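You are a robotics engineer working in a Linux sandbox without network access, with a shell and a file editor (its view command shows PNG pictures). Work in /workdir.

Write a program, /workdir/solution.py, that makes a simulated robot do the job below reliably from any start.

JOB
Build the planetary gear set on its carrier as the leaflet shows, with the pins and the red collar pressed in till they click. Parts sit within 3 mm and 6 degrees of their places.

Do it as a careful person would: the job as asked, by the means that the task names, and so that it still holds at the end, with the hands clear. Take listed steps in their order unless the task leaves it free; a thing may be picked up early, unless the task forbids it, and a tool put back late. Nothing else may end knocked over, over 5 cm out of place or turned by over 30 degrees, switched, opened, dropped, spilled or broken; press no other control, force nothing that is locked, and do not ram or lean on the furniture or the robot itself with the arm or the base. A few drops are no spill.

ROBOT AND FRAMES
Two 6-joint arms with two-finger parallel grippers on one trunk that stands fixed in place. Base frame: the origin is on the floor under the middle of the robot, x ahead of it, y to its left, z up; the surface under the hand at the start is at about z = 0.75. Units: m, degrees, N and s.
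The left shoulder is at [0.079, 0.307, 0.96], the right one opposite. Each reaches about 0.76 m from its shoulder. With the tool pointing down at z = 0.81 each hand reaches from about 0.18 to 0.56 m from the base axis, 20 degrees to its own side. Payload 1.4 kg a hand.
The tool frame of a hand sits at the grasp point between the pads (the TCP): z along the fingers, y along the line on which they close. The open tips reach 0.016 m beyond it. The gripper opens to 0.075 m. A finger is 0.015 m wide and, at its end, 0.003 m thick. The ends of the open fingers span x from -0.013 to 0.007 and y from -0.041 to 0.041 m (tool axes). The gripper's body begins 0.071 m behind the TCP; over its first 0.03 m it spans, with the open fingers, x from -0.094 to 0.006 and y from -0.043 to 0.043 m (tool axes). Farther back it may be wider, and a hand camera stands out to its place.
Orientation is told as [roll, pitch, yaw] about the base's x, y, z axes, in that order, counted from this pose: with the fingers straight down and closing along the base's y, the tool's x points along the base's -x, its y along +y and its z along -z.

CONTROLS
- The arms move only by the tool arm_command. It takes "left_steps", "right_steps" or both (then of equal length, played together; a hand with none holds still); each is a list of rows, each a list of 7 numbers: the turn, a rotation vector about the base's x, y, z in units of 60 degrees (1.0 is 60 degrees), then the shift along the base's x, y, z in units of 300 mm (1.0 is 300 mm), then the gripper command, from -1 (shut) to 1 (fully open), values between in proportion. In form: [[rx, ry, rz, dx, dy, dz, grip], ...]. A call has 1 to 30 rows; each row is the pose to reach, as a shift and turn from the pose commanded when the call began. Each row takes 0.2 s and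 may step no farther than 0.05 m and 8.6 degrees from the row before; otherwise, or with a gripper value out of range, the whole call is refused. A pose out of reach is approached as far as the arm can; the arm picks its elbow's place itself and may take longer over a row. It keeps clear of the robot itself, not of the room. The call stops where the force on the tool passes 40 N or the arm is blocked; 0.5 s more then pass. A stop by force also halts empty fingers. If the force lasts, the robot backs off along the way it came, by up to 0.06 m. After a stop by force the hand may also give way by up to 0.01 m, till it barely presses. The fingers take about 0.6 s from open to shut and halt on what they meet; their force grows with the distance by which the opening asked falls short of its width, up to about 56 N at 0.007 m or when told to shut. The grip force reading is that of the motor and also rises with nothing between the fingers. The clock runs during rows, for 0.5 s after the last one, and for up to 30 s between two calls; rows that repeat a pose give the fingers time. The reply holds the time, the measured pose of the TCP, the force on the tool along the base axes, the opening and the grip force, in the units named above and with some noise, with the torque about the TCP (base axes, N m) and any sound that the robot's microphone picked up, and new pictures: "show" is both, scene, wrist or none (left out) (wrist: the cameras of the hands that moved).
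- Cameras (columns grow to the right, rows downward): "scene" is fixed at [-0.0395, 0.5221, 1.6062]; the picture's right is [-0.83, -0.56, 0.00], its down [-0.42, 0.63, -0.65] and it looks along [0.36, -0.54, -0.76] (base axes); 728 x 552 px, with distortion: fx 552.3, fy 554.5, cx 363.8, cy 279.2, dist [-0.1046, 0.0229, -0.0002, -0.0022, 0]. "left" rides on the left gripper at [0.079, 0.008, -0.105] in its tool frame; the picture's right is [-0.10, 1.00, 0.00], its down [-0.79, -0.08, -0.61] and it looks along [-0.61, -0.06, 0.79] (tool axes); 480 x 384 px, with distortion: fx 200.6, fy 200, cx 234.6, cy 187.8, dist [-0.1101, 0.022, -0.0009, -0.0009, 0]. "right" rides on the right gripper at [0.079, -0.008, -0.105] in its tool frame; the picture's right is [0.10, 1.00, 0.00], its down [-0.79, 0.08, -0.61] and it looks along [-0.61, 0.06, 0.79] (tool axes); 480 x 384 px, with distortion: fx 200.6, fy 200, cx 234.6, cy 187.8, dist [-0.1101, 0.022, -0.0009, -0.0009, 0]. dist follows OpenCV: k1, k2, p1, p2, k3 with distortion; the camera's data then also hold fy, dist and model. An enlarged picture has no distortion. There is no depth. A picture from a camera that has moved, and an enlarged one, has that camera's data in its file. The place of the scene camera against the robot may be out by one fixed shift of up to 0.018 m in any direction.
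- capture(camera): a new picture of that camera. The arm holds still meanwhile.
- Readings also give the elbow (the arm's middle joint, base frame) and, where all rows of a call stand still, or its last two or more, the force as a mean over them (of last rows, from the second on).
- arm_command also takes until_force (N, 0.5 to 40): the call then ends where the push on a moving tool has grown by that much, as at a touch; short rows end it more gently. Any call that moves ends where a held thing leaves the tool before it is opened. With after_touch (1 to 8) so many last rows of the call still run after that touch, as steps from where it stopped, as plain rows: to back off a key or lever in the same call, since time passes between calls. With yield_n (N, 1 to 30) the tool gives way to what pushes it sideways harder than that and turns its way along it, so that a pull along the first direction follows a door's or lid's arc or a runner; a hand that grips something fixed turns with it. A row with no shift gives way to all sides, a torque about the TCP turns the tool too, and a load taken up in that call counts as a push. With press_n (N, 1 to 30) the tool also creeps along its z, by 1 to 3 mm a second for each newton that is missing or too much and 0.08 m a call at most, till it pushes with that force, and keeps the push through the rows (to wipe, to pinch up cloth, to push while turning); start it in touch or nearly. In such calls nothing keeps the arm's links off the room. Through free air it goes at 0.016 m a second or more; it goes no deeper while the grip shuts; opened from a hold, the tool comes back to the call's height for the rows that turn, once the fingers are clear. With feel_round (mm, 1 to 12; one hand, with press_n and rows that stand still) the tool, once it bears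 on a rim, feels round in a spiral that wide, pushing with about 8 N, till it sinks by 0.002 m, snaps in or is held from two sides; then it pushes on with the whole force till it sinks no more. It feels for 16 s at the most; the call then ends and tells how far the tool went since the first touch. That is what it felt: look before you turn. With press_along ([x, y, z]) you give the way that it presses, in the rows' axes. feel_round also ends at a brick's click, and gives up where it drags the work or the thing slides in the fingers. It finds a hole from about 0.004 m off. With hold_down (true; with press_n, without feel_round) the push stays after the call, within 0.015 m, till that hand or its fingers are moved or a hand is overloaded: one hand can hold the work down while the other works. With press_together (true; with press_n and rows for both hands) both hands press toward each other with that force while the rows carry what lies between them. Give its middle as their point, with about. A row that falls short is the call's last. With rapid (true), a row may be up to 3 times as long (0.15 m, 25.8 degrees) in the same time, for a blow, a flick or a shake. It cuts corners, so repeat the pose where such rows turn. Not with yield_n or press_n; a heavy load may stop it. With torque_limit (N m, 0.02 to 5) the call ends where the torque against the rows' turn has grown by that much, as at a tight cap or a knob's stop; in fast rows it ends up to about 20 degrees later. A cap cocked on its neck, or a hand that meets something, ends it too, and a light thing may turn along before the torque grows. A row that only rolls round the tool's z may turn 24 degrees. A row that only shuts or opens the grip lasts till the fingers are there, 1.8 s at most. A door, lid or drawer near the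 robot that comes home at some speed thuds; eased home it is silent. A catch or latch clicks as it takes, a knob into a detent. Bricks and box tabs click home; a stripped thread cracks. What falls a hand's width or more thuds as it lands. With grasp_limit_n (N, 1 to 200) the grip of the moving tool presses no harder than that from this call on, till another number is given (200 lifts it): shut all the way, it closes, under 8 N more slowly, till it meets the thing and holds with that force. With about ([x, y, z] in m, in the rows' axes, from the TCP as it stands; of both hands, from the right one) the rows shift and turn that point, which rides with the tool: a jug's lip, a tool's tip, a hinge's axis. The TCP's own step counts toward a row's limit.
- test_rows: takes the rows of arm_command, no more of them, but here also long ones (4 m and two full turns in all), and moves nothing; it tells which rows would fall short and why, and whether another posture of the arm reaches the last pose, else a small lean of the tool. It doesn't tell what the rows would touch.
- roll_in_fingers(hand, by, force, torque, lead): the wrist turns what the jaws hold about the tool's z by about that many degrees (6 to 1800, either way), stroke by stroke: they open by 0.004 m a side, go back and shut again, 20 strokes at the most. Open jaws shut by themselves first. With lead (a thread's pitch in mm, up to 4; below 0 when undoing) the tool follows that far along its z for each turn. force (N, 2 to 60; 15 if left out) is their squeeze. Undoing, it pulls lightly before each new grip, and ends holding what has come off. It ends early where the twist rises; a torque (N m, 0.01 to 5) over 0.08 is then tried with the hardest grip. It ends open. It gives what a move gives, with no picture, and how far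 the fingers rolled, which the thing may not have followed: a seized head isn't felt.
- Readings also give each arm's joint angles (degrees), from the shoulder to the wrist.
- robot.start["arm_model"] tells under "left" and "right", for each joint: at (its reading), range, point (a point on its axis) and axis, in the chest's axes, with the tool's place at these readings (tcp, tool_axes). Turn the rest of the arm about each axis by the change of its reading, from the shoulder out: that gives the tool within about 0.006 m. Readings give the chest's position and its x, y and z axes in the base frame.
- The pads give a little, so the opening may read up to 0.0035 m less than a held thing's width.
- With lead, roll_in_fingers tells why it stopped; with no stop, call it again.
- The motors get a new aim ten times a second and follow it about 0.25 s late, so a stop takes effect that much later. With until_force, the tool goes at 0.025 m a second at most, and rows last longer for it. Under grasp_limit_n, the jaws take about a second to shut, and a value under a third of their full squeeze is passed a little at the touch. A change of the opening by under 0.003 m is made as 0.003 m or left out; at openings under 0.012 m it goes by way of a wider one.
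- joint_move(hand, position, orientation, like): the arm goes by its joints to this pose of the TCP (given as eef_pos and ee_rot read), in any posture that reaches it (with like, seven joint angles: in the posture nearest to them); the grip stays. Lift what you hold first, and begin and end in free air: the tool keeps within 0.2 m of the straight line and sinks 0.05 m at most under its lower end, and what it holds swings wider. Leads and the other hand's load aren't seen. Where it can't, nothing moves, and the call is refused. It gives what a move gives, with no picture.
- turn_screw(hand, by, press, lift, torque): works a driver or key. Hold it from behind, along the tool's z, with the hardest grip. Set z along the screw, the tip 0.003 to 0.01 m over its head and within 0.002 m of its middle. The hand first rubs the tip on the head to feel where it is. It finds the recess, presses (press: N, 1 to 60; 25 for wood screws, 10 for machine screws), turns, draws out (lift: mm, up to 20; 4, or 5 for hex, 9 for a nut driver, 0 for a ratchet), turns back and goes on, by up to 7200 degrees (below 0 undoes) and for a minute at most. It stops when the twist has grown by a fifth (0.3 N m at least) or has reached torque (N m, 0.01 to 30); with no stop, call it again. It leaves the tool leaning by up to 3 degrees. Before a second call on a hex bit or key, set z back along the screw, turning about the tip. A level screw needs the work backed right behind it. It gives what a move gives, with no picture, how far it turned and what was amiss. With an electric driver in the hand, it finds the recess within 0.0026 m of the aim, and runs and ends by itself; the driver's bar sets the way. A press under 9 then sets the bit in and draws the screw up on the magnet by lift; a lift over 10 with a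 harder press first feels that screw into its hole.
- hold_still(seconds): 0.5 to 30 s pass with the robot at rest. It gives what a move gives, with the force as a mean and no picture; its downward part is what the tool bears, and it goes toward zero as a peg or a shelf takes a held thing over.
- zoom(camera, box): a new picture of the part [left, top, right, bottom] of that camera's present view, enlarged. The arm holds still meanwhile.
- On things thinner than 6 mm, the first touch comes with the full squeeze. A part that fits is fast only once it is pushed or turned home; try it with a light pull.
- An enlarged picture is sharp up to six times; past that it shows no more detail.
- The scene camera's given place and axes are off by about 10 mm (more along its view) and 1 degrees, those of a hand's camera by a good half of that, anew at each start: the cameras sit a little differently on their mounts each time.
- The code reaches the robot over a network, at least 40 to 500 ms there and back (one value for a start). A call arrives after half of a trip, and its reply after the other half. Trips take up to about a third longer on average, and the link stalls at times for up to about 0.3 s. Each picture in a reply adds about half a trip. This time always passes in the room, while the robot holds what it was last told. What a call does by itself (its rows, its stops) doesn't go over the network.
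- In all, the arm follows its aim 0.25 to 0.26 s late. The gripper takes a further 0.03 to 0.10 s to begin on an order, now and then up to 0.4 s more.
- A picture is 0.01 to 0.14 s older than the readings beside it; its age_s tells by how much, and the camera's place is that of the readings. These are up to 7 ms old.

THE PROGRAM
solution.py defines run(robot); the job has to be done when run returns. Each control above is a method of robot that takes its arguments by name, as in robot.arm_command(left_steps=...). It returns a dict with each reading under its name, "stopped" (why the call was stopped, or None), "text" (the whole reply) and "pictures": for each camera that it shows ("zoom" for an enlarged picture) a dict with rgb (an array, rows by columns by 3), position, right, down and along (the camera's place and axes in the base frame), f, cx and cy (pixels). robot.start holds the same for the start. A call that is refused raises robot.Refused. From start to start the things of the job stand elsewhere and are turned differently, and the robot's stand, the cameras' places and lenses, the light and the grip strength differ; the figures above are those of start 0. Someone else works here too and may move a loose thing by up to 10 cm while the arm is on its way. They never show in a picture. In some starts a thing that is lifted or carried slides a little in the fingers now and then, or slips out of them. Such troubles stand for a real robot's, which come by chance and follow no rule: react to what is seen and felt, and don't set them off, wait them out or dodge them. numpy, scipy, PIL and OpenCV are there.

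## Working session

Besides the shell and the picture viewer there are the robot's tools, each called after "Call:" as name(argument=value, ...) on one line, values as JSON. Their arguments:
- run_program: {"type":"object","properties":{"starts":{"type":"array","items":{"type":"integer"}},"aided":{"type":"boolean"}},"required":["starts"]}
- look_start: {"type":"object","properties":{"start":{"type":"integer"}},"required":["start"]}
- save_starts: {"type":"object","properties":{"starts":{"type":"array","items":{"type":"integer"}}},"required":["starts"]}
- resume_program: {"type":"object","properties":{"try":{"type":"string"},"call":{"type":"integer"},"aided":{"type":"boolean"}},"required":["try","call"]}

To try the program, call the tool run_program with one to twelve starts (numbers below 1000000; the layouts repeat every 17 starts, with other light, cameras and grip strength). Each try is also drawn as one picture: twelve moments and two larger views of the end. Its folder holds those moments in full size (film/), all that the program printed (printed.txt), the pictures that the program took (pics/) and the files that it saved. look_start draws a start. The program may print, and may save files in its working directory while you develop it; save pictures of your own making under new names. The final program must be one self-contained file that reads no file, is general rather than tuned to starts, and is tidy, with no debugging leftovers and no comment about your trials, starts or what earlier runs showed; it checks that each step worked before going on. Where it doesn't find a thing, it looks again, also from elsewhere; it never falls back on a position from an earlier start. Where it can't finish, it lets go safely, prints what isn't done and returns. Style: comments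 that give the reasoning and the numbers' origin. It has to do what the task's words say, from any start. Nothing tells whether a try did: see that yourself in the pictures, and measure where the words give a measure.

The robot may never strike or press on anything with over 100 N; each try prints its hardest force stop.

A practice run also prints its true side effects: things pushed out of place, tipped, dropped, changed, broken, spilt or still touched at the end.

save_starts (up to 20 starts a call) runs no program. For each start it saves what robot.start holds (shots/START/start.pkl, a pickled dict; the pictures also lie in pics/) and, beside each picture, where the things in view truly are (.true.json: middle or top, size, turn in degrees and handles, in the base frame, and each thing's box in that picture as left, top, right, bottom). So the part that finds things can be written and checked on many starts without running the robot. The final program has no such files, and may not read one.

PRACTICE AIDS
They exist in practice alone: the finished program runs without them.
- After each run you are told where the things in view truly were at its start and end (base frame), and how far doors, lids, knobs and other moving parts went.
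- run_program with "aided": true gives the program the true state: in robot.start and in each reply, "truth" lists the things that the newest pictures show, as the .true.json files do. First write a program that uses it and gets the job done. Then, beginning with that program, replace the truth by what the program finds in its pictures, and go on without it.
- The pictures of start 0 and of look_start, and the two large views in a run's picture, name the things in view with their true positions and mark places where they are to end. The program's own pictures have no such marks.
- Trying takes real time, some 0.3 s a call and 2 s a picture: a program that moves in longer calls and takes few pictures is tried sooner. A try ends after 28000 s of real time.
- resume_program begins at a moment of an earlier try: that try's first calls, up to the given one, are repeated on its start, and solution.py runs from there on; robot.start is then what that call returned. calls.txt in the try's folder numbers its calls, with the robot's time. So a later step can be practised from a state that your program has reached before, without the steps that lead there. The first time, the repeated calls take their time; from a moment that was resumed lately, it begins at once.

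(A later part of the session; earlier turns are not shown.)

```bash
cd /workdir && cat src/m1_geometry.py src/m2_arm.py
```

```text
"""Builds the planetary gear set on its carrier.

Lengths are millimetres and angles radians, except where the robot is spoken to.
A pose is a 4 x 4 matrix in the base frame.
"""
from collections import namedtuple
from contextlib import suppress

import cv2
import numpy as np
from scipy import ndimage
from scipy.linalg import block_diag
from scipy.optimize import least_squares

DEG = np.pi / 180
X, Y, Z = np.eye(3)
TABLE = 750.0                               # height of the bench, from the task


class Trouble(Exception):
    """A step did not work out; whoever catches this looks again and retries."""


class Missing(Trouble):
    """A part, given as the second argument, is not where it was thought to be."""


# ------------------------------------------------------------------ geometry

def norm(v):
    return np.linalg.norm(v, axis=-1)


def unit(v):
    return v / (norm(v)[..., None] + 1e-12)


def wrap(angle, period=2 * np.pi):
    return (angle + period / 2) % period - period / 2


def heading(angle):
    """Level unit vector(s) at this bearing."""
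    return np.stack([np.cos(angle), np.sin(angle), np.zeros_like(angle)], -1)


def shift(v):
    v = np.asarray(v, float)
    T = np.tile(np.eye(4), v.shape[:-1] + (1, 1))
    T[..., :3, 3] = v
    return T


def spin(axis, angle):
    """Turn(s) about the x, y or z axis (0, 1, 2)."""
    T = np.tile(np.eye(4), np.shape(angle) + (1, 1))
    i, j = (axis + 1) % 3, (axis + 2) % 3
    T[..., i, i] = T[..., j, j] = np.cos(angle)
    T[..., j, i] = np.sin(angle)
    T[..., i, j] = -np.sin(angle)
    return T


def twist(v):
    """Pose from six numbers: a shift and a rotation vector."""
    T = shift(v[:3])
    T[:3, :3] = cv2.Rodrigues(np.array(v[3:], float))[0]
    return T


def untwist(T):
    return np.r_[T[:3, 3], cv2.Rodrigues(np.ascontiguousarray(T[:3, :3]))[0].ravel()]


def inv(T):
    return np.linalg.inv(T)


def place_of(T):
    return T[..., :3, 3]


def yaw_of(T):
    return np.arctan2(T[1, 0], T[0, 0])


def tilt_of(T):
    return np.arccos(np.clip(T[2, 2], -1, 1))


def apply(T, points):
    return points @ np.swapaxes(T[..., :3, :3], -1, -2) + (
        place_of(T) if T.ndim == 2 else place_of(T)[..., None, :])


def upright(place, yaw=0.0):
    return shift(place) @ spin(2, yaw)


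def tool_pose(place, yaw, lean):
    """Fingers down, facing along yaw; a positive lean tips them forward, away from the camera."""
    return shift(place) @ spin(2, yaw) @ spin(1, np.pi - lean)


def change(A, B):
    """Shift and turn (base axes) that take pose A to pose B."""
    return np.r_[place_of(B) - place_of(A), untwist(B @ inv(A))[3:]]


def moved(T, step):
    """Pose T after a shift and a turn (base axes) about its own origin."""
    out = twist(np.r_[0, 0, 0, step[3:]]) @ T
    out[:3, 3] = place_of(T) + step[:3]
    return out


# ---------------------------------------------------------------------- arms

OPEN = 75.0                                 # widest opening of the fingers
# Stiffness of the joints in N mm per radian, from how far they yield under a known push.
STIFFNESS = np.array([75e3, 75e3, 75e3, 9.5e3, 9.5e3, 9.5e3])
# Beyond the motors, and so unseen by the readings: play in the swivel, and sag of shoulder, elbow
# and wrist (rows) as upper arm, forearm and hand (columns) stick out level. Both were measured
# by looking at things of known place from many postures.
PLAY = 0.15 * DEG
SAG = np.array([[0.75, 0.5, 0.25], [0, 0.55, 0.25], [0, 0, 0.6]]) * DEG


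def read_pose(reply, side):
    roll, pitch, yaw = np.radians(reply[side + '_ee_rot'])
    return (shift(np.array(reply[side + '_eef_pos']) * 1000) @ spin(2, yaw) @ spin(1, pitch)
            @ spin(0, roll) @ spin(1, np.pi))


def frame(origin, axes):
    """Pose from an origin in metres and three axes, which come rounded."""
    T = shift(np.array(origin) * 1000)
    u, _, v = np.linalg.svd(np.transpose(axes))
    T[:3, :3] = u @ v
    return T


def picture_pose(picture):
    return frame(picture['position'], [picture[k] for k in ('right', 'down', 'along')])


class Chain:
    """Closed-form kinematics: a swivel, three joints that pitch, a side tilt and a roll."""
    AXES = (2, 1, 1, 1, 0, 2)

    def __init__(self, start, side):
        model = start['arm_model'][side]
        used = [i for i, axis in enumerate(model['axis']) if any(axis)]
        chest = np.array(start['chest position'])
        point = (np.array(model['point'])[used] + chest) * 1000
        axis = np.array(model['axis'])[used]
        self.first_pose = tool = frame(model['tcp'] + chest, model['tool_axes'])
        wrist = point[5] + axis[5] * ((point[4] - point[5]) @ axis[5])
        self.base = np.r_[point[0, :2], point[1, 2]]
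        self.crank = norm(point[1] - self.base)
        self.upper, self.fore, self.link = norm(np.diff([*point[1:4], wrist], axis=0))
        self.offset = -apply(inv(tool), wrist)
        q = self.solve(tool)
        sign = np.sign((self.jacobian(q)[3:].T * axis).sum(1))
        travel = np.radians(np.array(model['range']) - np.array(model['at'])[:, None])[used]
        self.low, self.high = np.sort(q[:, None] + sign[:, None] * travel).T

    def frames(self, q):
        steps = (self.base, self.crank * X, self.upper * Z, self.fore * Z, self.link * Z, 0 * Z)
        out = [np.eye(4)]
        for i, (step, axis) in enumerate(zip(steps, self.AXES)):
            out.append(out[-1] @ shift(step) @ spin(axis, q[..., i]))
        return out[1:] + [out[-1] @ shift(self.offset)]

    def pose(self, q):
        return self.frames(q)[-1]

    def jacobian(self, q):
        *joints, tool = self.frames(q)
        axis = np.array([T[:3, k] for T, k in zip(joints, self.AXES)])
        lever = place_of(tool) - place_of(np.array(joints))
        return np.vstack([np.cross(axis, lever).T, axis.T])

    def solve(self, T):
        """Joint angles, elbow up; out of reach, those of the stretched arm."""
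        wrist = place_of(T) - T[..., :3, :3] @ self.offset - self.base
        swivel = np.arctan2(wrist[..., 1], wrist[..., 0])
        M = spin(2, -swivel) @ T
        pitch = np.arctan2(M[..., 0, 2], M[..., 2, 2]) % (2 * np.pi)
        out = norm(wrist[..., :2]) - self.crank - self.link * np.sin(pitch)
        up = wrist[..., 2] - self.link * np.cos(pitch)
        a, b = self.upper, self.fore
        elbow = np.arccos(np.clip((out ** 2 + up ** 2 - a * a - b * b) / (2 * a * b), -1, 1))
        shoulder = np.arctan2(out, up) - np.arctan2(b * np.sin(elbow), a + b * np.cos(elbow))
        return np.stack([swivel, shoulder, elbow, pitch - shoulder - elbow,
                         -np.arcsin(np.clip(M[..., 1, 2], -1, 1)),
                         np.arctan2(M[..., 1, 0], M[..., 1, 1])], -1)


def joint_errors(q, errors):
    out = np.zeros_like(q) + errors[:6]
    # Counted from a posture in the middle of the work, so that the offsets stay small.
    level = np.sin(np.cumsum(q[..., 1:4], -1)) - [0.4, 0.9, 0.3]
    out[..., 1:4] += level @ SAG.T * (1 + errors[15:])
    return out


class Hand:
    """One arm with its gripper and camera.

    The readings come from the motors and miss the true pose by an offset in each joint and a
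    shift of the whole arm; the camera sits a little off its nominal mount. These errors are
    measured on the carrier, and all poses that a Hand takes or gives are corrected by them.
    """

    def __init__(self, robot, side):
        self.robot, self.side = robot, side
        self.chain = Chain(robot.start, side)
        self.lens = robot.start['pictures'][side]
        self.nominal_mount = inv(self.chain.first_pose) @ picture_pose(self.lens)
        self.errors = np.zeros(18)          # 6 joints, 3 shift, 6 camera mount, 3 extra sag
        self.opening = OPEN                 # as commanded
        self.q = self.chain.solve(self.chain.first_pose)
        self.aim = self.q.copy()            # joint angles of the commanded pose
        self.clicked = False                # whether a part has been heard to snap in
        self.take_reading(robot.start)
        self.held, self.in_hand = None, np.eye(4)   # a part, and its pose in tool axes
        self.held_gap = 0.0
        self.lead = np.zeros(6)             # what the command adds to make up for friction and sag

    def note_pose(self, T):
        q = self.chain.solve(T)
        q[0] = np.clip(self.q[0], q[0] - PLAY, q[0] + PLAY)
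        self.q = q

    def take_reading(self, reply):
        self.note_pose(read_pose(reply, self.side))
        self.gap = reply[self.side + '_finger_gap'] * 1000
        self.force = np.array(reply[self.side + '_ft_force'])
        self.stopped = reply['stopped'] or 'out of reach' in reply['text']
        self.clicked |= any(sound in str(reply.get('heard')) for sound in ('snap', 'click'))

    def tool(self, q=None, errors=None):
        q = self.q if q is None else q
        errors = self.errors if errors is None else errors
        return shift(errors[6:9]) @ self.chain.pose(q + joint_errors(q, errors))

    def mount(self, errors=None):
        return moved(self.nominal_mount, (self.errors if errors is None else errors)[9:15])

    def camera(self, q=None, errors=None):
        return self.tool(q, errors) @ self.mount(errors)

    def joints(self, T):
        true = self.chain.solve(shift(-self.errors[6:9]) @ T)
        return true - joint_errors(true - joint_errors(true, self.errors), self.errors)

    def leeway(self, T):
        """Angle left to the nearest joint limit. An arm that is stretched, or whose wrist is
        over its own base, follows badly; both count as limits."""
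        q = self.joints(T)
        room = np.minimum(q - self.chain.low, self.chain.high - q).min(-1)
        wrist = norm((place_of(self.chain.frames(q)[4]) - self.chain.base)[..., :2])
        return np.minimum(np.minimum(room, q[..., 2] - 16 * DEG), (wrist - 130) / 200)

    @property
    def load(self):
        return self.held.shape.weight if self.held else 0.0

    def command_for(self, q, push=0.0):
        """Joint angles to command so that the soft arm comes to rest at q, bears its load and
        pushes down with this force (N). Just commanding a lower pose would also shove sideways,
        so each joint is bent by what it yields."""
        force = (self.load - push) * Z
        lever = self.chain.pose(q)[:3, :3] @ place_of(self.in_hand)
        q = q + self.chain.jacobian(q).T @ np.r_[force, np.cross(lever, force)] / STIFFNESS
        q = self.chain.solve(moved(self.chain.pose(q), self.lead))
        return np.clip(q, self.chain.low + 0.5 * DEG, self.chain.high - 0.5 * DEG)

    def rows(self, aims):
        """These joint angles as the robot takes them: shifts and turns from the present command."""
        origin, grip = self.chain.pose(self.aim), float(min(2 * self.opening / OPEN - 1, 1))
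        steps = [change(origin, T) for T in self.chain.pose(np.array(aims))]
        return {self.side + '_steps': [
            [*(step[3:] / (60 * DEG)).tolist(), *(step[:3] / 300).tolist(), grip] for step in steps]}

    def send(self, aims, **options):
        self.take_reading(self.robot.arm_command(**self.rows(aims), **options))
        self.aim = aims[-1]
        if self.stopped:                    # the robot then commands the pose it has got to
            self.aim, self.lead = self.q.copy(), np.zeros(6)
        if self.held and self.gap < self.held_gap - 5:
            part = self.held
            part.pose = self.tool() @ self.in_hand
            self.held, self.in_hand = None, np.eye(4)
            raise Missing('the %s slipped out of the fingers' % part.shape.name, part)

    def play(self, aims):
        """Commands these joint angles, one to a row, with rows filled in wherever a step would
        pass the robot's limit of 50 mm or 8.6 degrees."""
        todo = [self.aim]
        for aim in aims:
            poses = self.chain.pose(np.linspace(todo[-1], aim, 5))
            step = np.max([norm(change(A, B).reshape(2, 3)) for A, B in zip(poses, poses[1:])], 0)
            count = int(max(4 * step / [44, 7.6 * DEG])) + 1
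            todo += list(np.linspace(todo[-1], aim, count + 1)[1:])
        for first in range(1, len(todo), 30):
            self.send(todo[first:first + 30])
            if self.stopped:
                return

    def follow(self, path, pace=1.0):
        """Runs along a path of joint angles, easing in and out so that the soft arm doesn't swing.
        At pace 1 a row averages 22 mm or 4 degrees."""
        path = np.array([self.aim] + [self.command_for(q) for q in path])
        poses = self.chain.pose(path)
        steps = np.array([norm(change(A, B).reshape(2, 3)) for A, B in zip(poses, poses[1:])])
        length = np.r_[0, np.cumsum((steps / [22, 4 * DEG]).max(1) + 1e-9)]
        count = int(length[-1] / pace) + 2
        eased = (1 - np.cos(np.pi * np.arange(1, count + 1) / count)) / 2 * length[-1]
        aims = np.transpose([np.interp(eased, length, column) for column in path.T])
        self.play([*aims, aims[-1], aims[-1]])  # two more rows let the arm come to rest

    def go(self, goal, pace=0.5):
        """Moves the tool along a straight line."""
        start = self.tool()
        step = change(start, goal)
        count = int(max(norm(step[:3]) / 10, norm(step[3:]) / (5 * DEG))) + 1
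        self.follow([self.joints(moved(start, step * (k + 1) / count)) for k in range(count)], pace)

    def correct(self, goal):
        """Adds part of the present miss to the lead; all of it would overshoot, because friction
        lets go in jerks. The robot itself leaves turns under half a degree undone."""
        miss = change(self.tool() @ self.in_hand, goal @ self.in_hand)
        miss[3:] *= norm(miss[3:]) > 0.6 * DEG
        limit = np.r_[[30] * 3, [10 * DEG] * 3]
        self.lead = np.clip(self.lead + 0.65 * miss, -limit, limit)

    def push(self, goal, force):
        self.play(np.linspace(self.aim, self.command_for(self.joints(goal), force), 5)[1:])

    def feel_in(self, force):
        """Has the robot feel round on a rim, and then push down till nothing sinks any more."""
        self.send([self.aim] * 3, press_n=force, feel_round=4, press_along=[0, 0, -1])
        dbg.log('FEEL', [v for k, v in dbg.P.last.items() if 'first touch' in k])  #D

    def grip(self, opening):
        self.opening = opening
        self.play([self.aim] * 2)

    def look(self, point, radius):
        """An enlarged picture that takes in this radius round a point."""
        lens = self.lens
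        seen = apply(inv(self.camera()), np.asarray(point, float))
        # Past six times, a box 64 pixels high, enlarging shows no more.
        half = np.array([1.25, 1]) * np.clip(lens['f'] * radius / max(seen[2], 1), 32, 190)
        size = np.array(lens['rgb'].shape[1::-1])
        middle = np.clip(project(lens, seen), half, size - half)
        box = [int(round(v)) for v in (*(middle - half), *(middle + half))]
        picture = self.robot.zoom(camera=self.side, box=box)['pictures']['zoom']
        self.note_pose(picture_pose(picture) @ inv(self.nominal_mount))
        return View(picture, self, point)
```

```bash
cd /workdir && cat src/m3_vision.py src/m4_parts.py
```

```text
# -------------------------------------------------------------------- vision
#
# A thing is known by its edges. Each row of an edge table holds a point, the edge's direction
# there, the way from its inner to its outer side, and the mix of red, green and blue in which the
# inner side is the brighter one (all zero where that depends on the background).

LIGHT = np.array([1, 1, 1]) / 3
WARM = np.array([0.7, 0.3, -1.0])           # brass and yellow against steel
RED = np.array([1.0, -0.8, -0.2])
EITHER = np.zeros(3)


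def project(lens, seen):
    """Pixels of points given in the camera's axes."""
    depth = np.maximum(seen[..., 2], 1.0)
    x, y = seen[..., 0] / depth, seen[..., 1] / depth
    if lens.get('dist') is not None:
        k1, k2, p1, p2, k3 = lens['dist']
        r = np.minimum(x * x + y * y, 4)    # the polynomial means nothing outside the picture
        gain = 1 + r * (k1 + r * (k2 + r * k3))
        x, y = (x * gain + 2 * p1 * x * y + p2 * (r + 2 * x * x),
                y * gain + p1 * (r + 2 * y * y) + 2 * p2 * x * y)
    return np.stack([lens['f'] * x + lens['cx'], lens.get('fy', lens['f']) * y + lens['cy']], -1)


class View:
    """A picture of a hand's camera. Its pose follows that hand's present calibration."""

    def __init__(self, picture, hand, target):
        self.lens, self.hand, self.target = picture, hand, target
        self.q, self.gap = hand.q.copy(), hand.gap
        self.rgb = cv2.GaussianBlur(picture['rgb'].astype(np.float32), (0, 0), 0.7)
        self.refresh()

    def refresh(self):
        self.tool = self.hand.tool(self.q)
        self.pose = self.hand.camera(self.q)
        self.eye, self.to_camera = place_of(self.pose), inv(self.pose)

    def pixels(self, points):
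        return project(self.lens, apply(self.to_camera, points))

    def inside(self, pixels, border=3):
        size = np.array(self.rgb.shape[1::-1])
        return ((pixels >= border) & (pixels < size - border)).all(-1)

    def behind_fingers(self, points, margin=1.0):
        """Which points a finger hides. Each is a wedge, bounded by five planes in tool axes."""
        points, eye = apply(inv(self.tool), points), place_of(self.hand.mount())
        hidden = False
        for side in (-1, 1):
            normals = np.array([X, Z, [-1, 0, 1.1], -side * Y, [0, side, 0.28]])
            offsets = np.array([6.5, 16, 24, -self.gap / 2, self.gap / 2 + 7.5]) + margin
            slack, rate = offsets - points @ normals.T, (eye - points) @ normals.T
            hit = slack / np.where(abs(rate) < 1e-9, 1e-9, rate)
            enter = np.where(rate < 0, hit, 0).max(-1).clip(0)
            hidden = hidden | (enter < np.where(rate >= 0, hit, 1).min(-1).clip(max=1))
        return hidden

    def sample(self, pixels):
        grid = pixels.astype(np.float32).reshape(len(pixels), -1, 2)
        colours = cv2.remap(self.rgb, grid, None, cv2.INTER_LINEAR, borderMode=cv2.BORDER_REPLICATE)
        return colours.reshape(pixels.shape[:-1] + (3,))


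def edge_rows(points, along, outward, colour):
    return np.hstack([np.broadcast_to(part, points.shape)
                      for part in (points, along, outward, colour)])


def arc(radius, z, count, colour, centre=(0, 0), span=(0, 2 * np.pi)):
    angle = span[0] + (np.arange(count) + 0.5) / count * (span[1] - span[0])
    return edge_rows(radius * heading(angle) + [centre[0], centre[1], z],
                     heading(angle + np.pi / 2), heading(angle), colour)


def segment(a, b, count, outward, colour):
    a, b = np.array(a, float), np.array(b, float)
    share = (np.arange(count)[:, None] + 0.5) / count
    return edge_rows(a + share * (b - a), unit(b - a), outward, colour)


def flanks(radius, low, high, count, eye, colour):
    """The two outlines of a cylinder round the z axis."""
    bearing = np.arctan2(eye[1], eye[0])
    half = np.arccos(min(1, radius / max(norm(eye[:2]), 1e-6)))
    count = int(count * norm(unit(eye)[:2]) + 0.5)
    return np.vstack([segment(radius * out + low * Z, radius * out + high * Z, count, out, colour)
                      for out in heading(bearing + np.array([-half, half]))])


def bore(radius, top, chamfer, count, eye, centre=(0, 0)):
    """The dark mouth of a bore: the foot of its chamfer where that shows, else the rim."""
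    foot = arc(radius, top - chamfer, count, -LIGHT, centre)
    shows = ((Z - foot[:, 6:9]) * (eye - foot[:, :3])).sum(1) > 0
    return np.where(shows[:, None], foot, arc(radius + chamfer, top, count, -LIGHT, centre))


def silhouette(profile, count, eye, colour):
    """Outline of a turned, convex body; profile lists its (radius, z) corners from the bottom up.
    A corner is on the outline where one face beside it is turned to the eye and the other not."""
    faces = unit(np.diff([(0, profile[0][1]), *profile, (0, profile[-1][1])], axis=0))
    parts = []
    for k, (radius, z) in enumerate(profile):
        rim = arc(radius, z, count, colour)
        below, above = (rim[:, 6:9] * dz - Z * dr for dr, dz in faces[k:k + 2])
        ray = eye - rim[:, :3]
        rim[:, 6:9] = unit(below + above)
        parts.append(rim[(below * ray).sum(1) * (above * ray).sum(1) < 0])
        if k and profile[k - 1][0] == radius:
            low = profile[k - 1][1]
            parts.append(flanks(radius, low, z, int((z - low) / 2), eye, colour))
    return np.vstack(parts)


def behind_cylinder(points, eye, radius, low, high):
    """Which points a cylinder round the z axis hides from the eye."""
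    ray = eye - points
    ends = np.sort((np.array([low, high]) - points[..., 2:]) / (ray[..., 2:] + 1e-9)).clip(0, 1)
    nearest = -(points * ray)[..., :2].sum(-1) / (norm(ray[..., :2]) ** 2 + 1e-9)
    nearest = nearest.clip(ends[..., 0], ends[..., 1])[..., None]
    return (ends[..., 1] > ends[..., 0]) & (norm((points + nearest * ray)[..., :2]) < radius)


def trace(view, edges, pose, reach):
    """Looks across each edge for the nearest clear step in the picture.
    Gives the pixels found, the edges' normals there and the steps' strength from 0 to 1."""
    pixel = view.pixels(apply(pose, edges[:, :3]))
    along = unit(view.pixels(apply(pose, edges[:, :3] + 0.1 * edges[:, 3:6])) - pixel)
    outward = view.pixels(apply(pose, edges[:, :3] + 0.1 * edges[:, 6:9])) - pixel
    normal = along[:, ::-1] * [1, -1]
    normal *= np.where((normal * outward).sum(1) < 0, -1, 1)[:, None]
    offsets = np.arange(-reach - 1, reach + 1.01, 0.5)
    across = pixel[:, None] + offsets[:, None] * normal[:, None]
    profile = sum(view.sample(across + k * along[:, None]) for k in (-1, 0, 1)) / 3
    steps, offsets = profile[:, :-2] - profile[:, 2:], offsets[1:-1]
    step = np.where(edges[:, 9:].any(1)[:, None], (steps * edges[:, None, 9:]).sum(2),
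                    norm(steps) / np.sqrt(3))
    peak = (step[:, 1:-1] >= step[:, :-2]) & (step[:, 1:-1] > step[:, 2:])
    merit = peak * np.sqrt(step[:, 1:-1].clip(0)) * np.exp(-(offsets[1:-1] / reach) ** 2 / 1.3)
    best, row = merit.argmax(1) + 1, np.arange(len(edges))
    a, b, c = step[row, best - 1], step[row, best], step[row, best + 1]
    offset = offsets[best] + 0.25 * (a - c) / np.minimum(a - 2 * b + c, -1e-6)
    # Steps under 2 grey levels a pixel are grain; from 10 on they count in full.
    strength = np.where(merit.max(1) > 0, ((b - 2) / 8).clip(0, 1), 0)
    return pixel + offset[:, None] * normal, normal, strength


class Fit:
    """A pose found in a picture. support is the share of the visible edges that agree with it."""

    def __init__(self, view, pose, edges, agree):
        self.view, self.pose, self.edges, self.agree = view, pose, edges, agree
        self.seen = view.to_camera @ pose   # which a later calibration leaves unchanged
        self.support = agree.sum() / max(len(agree), 12)


def belief_of(shifts, turns, frame=np.eye(4)):
    """Weights of a pose that may be off by these mm and degrees along and about a frame's axes."""
    doubt = np.r_[np.ones(3) * shifts, np.ones(3) * turns * DEG]
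    axes = np.kron(np.eye(2), frame[:3, :3]) / doubt
    return axes @ axes.T


def refine(view, outline, pose, belief, prior=None, reaches=(6, 4, 3, 2, 2)):
    """Moves a pose until the edges that outline(pose) gives lie on the picture's, while belief
    draws it to the prior pose. Blur and glare shift all edges of one colour in or out by some
    tenths of a millimetre, so that swell is fitted too."""
    prior, swell = pose if prior is None else prior, np.zeros(3)
    belief = block_diag(belief, np.eye(3) / 0.25 ** 2)
    detail = view.lens['f'] / norm(place_of(pose) - view.eye)          # pixels to a millimetre
    for reach in np.rint(np.array(reaches) * max(1, detail / 3)):
        plain = outline(pose)
        if len(plain) < 6:
            return Fit(view, pose, plain, np.zeros(len(plain)))
        kind = np.eye(3)[np.rint(plain[:, 9:].sum(1)).astype(int)]
        edges = plain.copy()
        for step in range(3):
            edges[:, :3] = plain[:, :3] + (kind @ swell)[:, None] * plain[:, 6:9]
            if step == 0:
                found, normal, strength = trace(view, edges, pose, reach)
            points = apply(pose, edges[:, :3])
            pixel = view.pixels(points)
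            miss = ((found - pixel) * normal).sum(1)
            slope = np.stack([((view.pixels(points + 0.01 * e) - pixel) * normal).sum(1) / 0.01
                              for e in (X, Y, Z)], 1)
            outward = (slope @ pose[:3, :3] * edges[:, 6:9]).sum(1)
            slope = np.c_[slope, np.cross(points - place_of(pose), slope), kind * outward[:, None]]
            # Neighbouring points err alike, so each counts as good to one pixel only.
            weighted = slope.T * strength / (1 + (miss / (0.3 * reach)) ** 2)
            pull = weighted @ miss + belief @ np.r_[change(pose, prior), -swell]
            update = np.linalg.solve(weighted @ slope + belief, pull)
            pose, swell = moved(pose, update[:6]), swell + update[6:]
        agree = strength * (abs(miss) < max(1, 0.35 * detail))
    return Fit(view, pose, edges, agree)


def search(view, outline, poses, reach, level=False, count=1):
    """Slides the edges of each pose up to reach across the picture, in a level plane or in one
    that faces the camera. Gives the best places as (score from 0 to 1, pose)."""
    tables = [outline(pose) for pose in poses]
    if min(map(len, tables)) < 6:
        return []
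    middle = apply(poses[0], tables[0][:, :3]).mean(0)
    normal = Z if level else unit(view.eye - middle)
    first = X if level else unit(np.cross(view.pose[:3, 1], normal))
    axes = np.array([first, np.cross(normal, first)])
    cell = max(0.4, reach / 190)

    def flatten(points):
        ray = points - view.eye
        onto = view.eye + ray * ((middle - view.eye) @ normal / (ray @ normal))[:, None]
        return (onto - middle) @ axes.T / cell

    half = int(max(abs(flatten(apply(T, E[:, :3]))).max() for T, E in zip(poses, tables))) + 2
    span = int(reach / cell)
    ticks = np.arange(-span - half, span + half + 1) * cell
    pixels = view.pixels(middle + np.stack(np.meshgrid(ticks, ticks), -1) @ axes)
    patch = cv2.GaussianBlur(view.sample(pixels), (0, 0), 1.3)
    seen = view.inside(pixels)[..., None]
    fields, scores = {}, []
    for pose, edges in zip(poses, tables):
        spot = flatten(apply(pose, edges[:, :3]))
        across = unit(flatten(apply(pose, edges[:, :3] + 0.1 * edges[:, 3:6])) - spot)[:, ::-1]
        across *= [1, -1]
        outward = flatten(apply(pose, edges[:, :3] + 0.1 * edges[:, 6:9])) - spot
        across *= -np.sign((across * outward).sum(1))[:, None]
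        score = 0
        for colour in np.unique(edges[:, 9:], axis=0):
            signed, rows = colour.any(), (edges[:, 9:] == colour).all(1)
            if tuple(colour) not in fields:
                grey = patch @ (colour if signed else LIGHT).astype(np.float32)
                slope = np.dstack([cv2.Sobel(grey, -1, 1, 0), cv2.Sobel(grey, -1, 0, 1)])
                slope *= seen / (norm(slope)[..., None] + 16)   # strong and faint edges count alike
                fields[tuple(colour)] = slope if signed else doubled(slope)
            kernel = np.zeros((2 * half + 1, 2 * half + 1, 2), np.float32)
            column, row = (spot[rows].round().astype(int) + half).T
            np.add.at(kernel, (row, column), across[rows] if signed else doubled(across[rows]))
            score = score + cv2.matchTemplate(fields[tuple(colour)], kernel, cv2.TM_CCORR)
        scores.append(score / len(edges))
    best, which, found = np.max(scores, 0), np.argmax(scores, 0), []
    for _ in range(count):
        row, column = np.unravel_index(best.argmax(), best.shape)
        offset = (np.array([column, row]) - span) * cell @ axes
        found.append((best[row, column], shift(offset) @ poses[which[row, column]]))
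        cv2.circle(best, (int(column), int(row)), int(min(reach / 4, 12) / cell), -1.0, -1)
    return found


def doubled(v):
    """Vectors at twice their angle, which makes opposite slopes the same."""
    x, y = v[..., 0], v[..., 1]
    return np.stack([x * x - y * y, 2 * x * y], -1) / (norm(v)[..., None] + 1e-6)


# --------------------------------------------------------------------- parts
#
# Sizes are those of the set, measured in enlarged pictures. The gears have module 2.5, with 12,
# 16 and 40 teeth. A part's frame has z along its axis and its origin in the lower face; that of
# the carrier lies in the top of the disc.

DISC = 32.0                                 # top of the carrier's disc above the bench
ORBIT = 35.0                                # from the post to each pin: half of 2.5 * (12 + 16)
HOLES = ORBIT * heading(np.arange(4) * np.pi / 2)


class Shape:
    """A kind of part.

    edges(eye, up) gives its edge table, solids the cylinders (radius, from z, to z) that enclose
    it, and teeth their number with the radius and height of a circle that runs over their ends.
    hold tells what width the fingers close on, and how far their lowest corners go ahead of the
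    part's axis and above its lower face. weight is in N, reckoned for steel.
    """

    def __init__(self, name, edges, solids, hold=(0, 0, 0), weight=0, teeth=None, hollow=0):
        self.name, self.edges, self.solids = name, edges, solids
        self.hold, self.weight, self.teeth, self.hollow = hold, weight, teeth, hollow
        self.radius, self.height = solids[0][0], solids[-1][2]
        self.size = max(self.radius, self.height / 2)

    def seen_from(self, eye, pose):
        return self.edges(apply(inv(pose), eye), pose[2, :3])


def carrier_edges(eye, up):
    notch, parts = 4.47 * DEG, []
    for angle in np.arange(16) * np.pi / 8:
        land = (angle + notch + 0.01, angle + np.pi / 8 - notch - 0.01)
        parts += [arc(63.6, 0, 5, LIGHT, span=land),
                  arc(60, 0, 3, LIGHT, span=(angle - notch + 0.015, angle + notch - 0.015))]
        for side in (-1, 1):
            out = heading(angle + side * notch)
            parts.append(segment(60.6 * out, 63 * out, 2, side * np.cross(out, Z), LIGHT))
    flat = np.vstack(parts + [arc(7, 0, 20, -LIGHT, hole) for hole in HOLES])
    return np.vstack([flat[~behind_cylinder(flat[:, :3], eye, 9, 0.5, 36)],
                      arc(4.8, 35.1, 24, LIGHT), flanks(8, 3, 22, 10, eye, EITHER),
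                      flanks(6, 28, 33, 3, eye, EITHER)])


def pin_edges(eye, up):
    """The light comes from above: it shows a standing pin's end, and a lying pin's upper side."""
    profile = [(5, 0), (6, 1), (6, 34.5), (4.5, 36)]
    socket = arc(2, 36, 12 * (unit(eye - 36 * Z)[2] > 0.5), -LIGHT)
    if abs(up[2]) > 0.7:
        face = arc(*profile[-1 if up[2] > 0 else 0], 24, LIGHT)
        edges = silhouette(profile, 24, eye, EITHER)
        return np.vstack([edges[abs(edges[:, 2] - face[0, 2]) > 0.1], face, socket])
    edges = [flanks(6, 2, 34, 12, eye, LIGHT), socket]
    for (radius, z), out in zip(profile, (-Z, -Z, Z, Z)):
        facing = unit(eye - z * Z) @ out
        # The rim of an end shows until the chamfer hides it; that of the chamfer shows as a step
        # only from along the pin.
        if facing > -0.5 if radius < 6 else abs(facing) > 0.75 or facing <= -0.5:
            rim = arc(radius, z, 32, LIGHT)
            rim = rim[(rim[:, 6:9] @ up > 0.2) & (rim[:, 6:9] @ unit(eye * [1, 1, 0]) > 0.2)]
            beyond = unit(out - 0.7 * np.sign(facing) * rim[:, 6:9])
            edges.append(edge_rows(rim[:, :3], rim[:, 3:6], beyond, LIGHT))
    return np.vstack(edges)


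def socket_end(view, pose):
    """Which end of a pin has the socket that the leaflet shows on top: 1 for the upper end of this
    pose, -1 for the other, 0 if this view doesn't tell. The plain end varies in grey by under 3 %,
    the other by over 9 %, except from straight ahead, where the socket's wall doesn't show."""
    facing = unit(view.eye - apply(pose, 18 * Z)) @ pose[:3, 2]
    face = np.vstack([arc(radius, 36 * (facing > 0), 16, LIGHT) for radius in (0.8, 1.5, 2.6)])
    grey = np.log(view.sample(view.pixels(apply(pose, face[:, :3]))).mean(-1) + 20)
    dbg.log('socket', facing, grey.std())  #D
    plain = grey.std() < 0.04 and abs(facing) < 0.95
    return np.sign(facing) * (abs(facing) > 0.5) * (-1 if plain else grey.std() > 0.08)


def bearing_edges(eye, up):
    return np.vstack([arc(16.5, 4, 48, LIGHT), bore(8.3, 4, 0.4, 28, eye)])


def sun_edges(eye, up):
    root = arc(17.1, 16.5, 48, LIGHT)
    return np.vstack([root[~behind_cylinder(root[:, :3], eye, 13, 17, 22)],
                      arc(9.9, 22, 32, WARM), arc(8.15, 22, 32, -LIGHT)])


def pinion_edges(eye, up):
    return np.vstack([arc(11.9, 20, 48, LIGHT), arc(8.2, 20, 32, WARM), bore(6.15, 20, 1, 32, eye)])


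def ring_edges(eye, up):
    return np.vstack([arc(58.7, 20, 100, EITHER), arc(53, 20, 100, -LIGHT)])


def star_edges(eye, up):
    parts = [arc(13.6, 5, 32, -LIGHT)]
    for k, hole in enumerate(HOLES):
        angle = k * np.pi / 2
        parts += [arc(6.6, 5, 16, -LIGHT, hole),
                  arc(11, 5, 14, LIGHT, hole, (angle - np.pi / 2, angle + np.pi / 2))]
    return np.vstack(parts)


def collar_edges(eye, up):
    edges = silhouette([(16.6, 0), (18.1, 1.5), (18.1, 10.5), (16.6, 12)], 56, eye, RED)
    if unit(eye)[2] < 0.8:                  # seen this flat, the top glares white
        edges[edges[:, 2] > 10.4, 9:] = EITHER
    return edges


CARRIER = Shape('carrier', carrier_edges, [(64, -DISC, 0), (8, 0, 26), (6, 26, 35)])
PIN = Shape('pin', pin_edges, [(6, 0, 36)], (12, 4.5, 16), 0.3)
BEARING = Shape('bearing', bearing_edges, [(16.5, 0, 4)], (33, 4, -2.5), 0.2)
SUN = Shape('centre gear', sun_edges, [(22, 0, 16.5), (12.4, 16.5, 22)], (43, 7, 4), 1.4,
            teeth=(16, 18.7, 16.2))
PINION = Shape('pinion', pinion_edges, [(16.5, 0, 20)], (32, 7, 7), 0.8, teeth=(12, 13.5, 19.5))
RING = Shape('ring gear', ring_edges, [(59, 0, 20)], (13, 13, 6), 4.6,
             teeth=(40, 51.5, 19.5), hollow=47.5)
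STAR = Shape('star plate', star_edges, [(46, 0, 5)], (40, 3, -1), 1.0)
COLLAR = Shape('collar', collar_edges, [(18, 0, 12)], (36, 5, 2), 0.3)


class Part:
    def __init__(self, shape, pose):
        self.shape, self.pose = shape, pose
        self.seat = None                    # its place on the carrier, once it is in it
        self.studied_by = None              # the side whose camera has had a close look at it
        self.doubts = 0                     # close looks in a row that left something open
        self.moves = 0                      # how often it has been put down on the bench
        self.failures = []                  # tool poses in which a grasp has failed
        self.barred = []                    # tool poses in which the robot is in its own way

    @property
    def middle(self):
        return apply(self.pose, self.shape.height / 2 * Z)

    @property
    def stands(self):
        return self.pose[2, 2] > 0.8

    @property
    def lies(self):
        return abs(self.pose[2, 2]) < 0.6

    def flipped(self):
        return self.pose @ shift(self.shape.height * Z) @ spin(0, np.pi)

    def rims(self):
        """For each solid, points round its two ends."""
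        return [apply(self.pose, np.vstack([arc(radius, z, 24, EITHER)[:, :3] for z in ends]))
                for radius, *ends in self.shape.solids]

    def hides(self, points, eye):
        back = inv(self.pose)
        points, eye = apply(back, points), apply(back, eye)
        hidden = np.any([behind_cylinder(points, eye, radius + 0.6, low + 0.5, high - 0.5)
                         for radius, low, high in self.shape.solids], 0)
        shares = ((np.array([0, self.shape.height]) - points[:, 2:]) / (eye - points)[:, 2:]).clip(0)
        crossings = points[:, None] + shares[..., None] * (eye - points)[:, None]
        return hidden & (norm(crossings[..., :2]).max(1) >= self.shape.hollow)


def hand_hull(opening, camera):
    """Points on the outside of a hand, in tool axes: fingers, body, wrist and camera."""
    depth = np.r_[16:-9:-6, -16:-72:-11]
    stations = [-71, -39, -24, -4, 16]
    back = np.interp(depth, stations, [-94, -75, -50, -26, -6])
    thick = np.interp(depth, stations, [20, 20, 14, 7, 3])
    points = [(x, side * (opening / 2 + y), z)
              for z, x_back, y_out in zip(depth, back, thick)
              for x in np.linspace(x_back, 6, int((6 - x_back) / (7 if z > -9 else 14)) + 2)
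              for y in (0, y_out * (1 if x > -30 else 0.4)) for side in (-1, 1)]
    points += [(x, y, z) for x in np.linspace(-94, 6, 6) for y in np.linspace(-48, 48, 6)
               for z in (-71, -101)]
    points += [(-44 + 45 * np.cos(a), 45 * np.sin(a), z)
               for a in np.arange(8) * np.pi / 4 for z in (-135, -175, -215, -255)]
    cube = np.stack(np.meshgrid(*[[-14, 0, 14]] * 3), -1).reshape(-1, 3)
    return np.vstack([points, apply(camera, cube - 8 * Z)])
```

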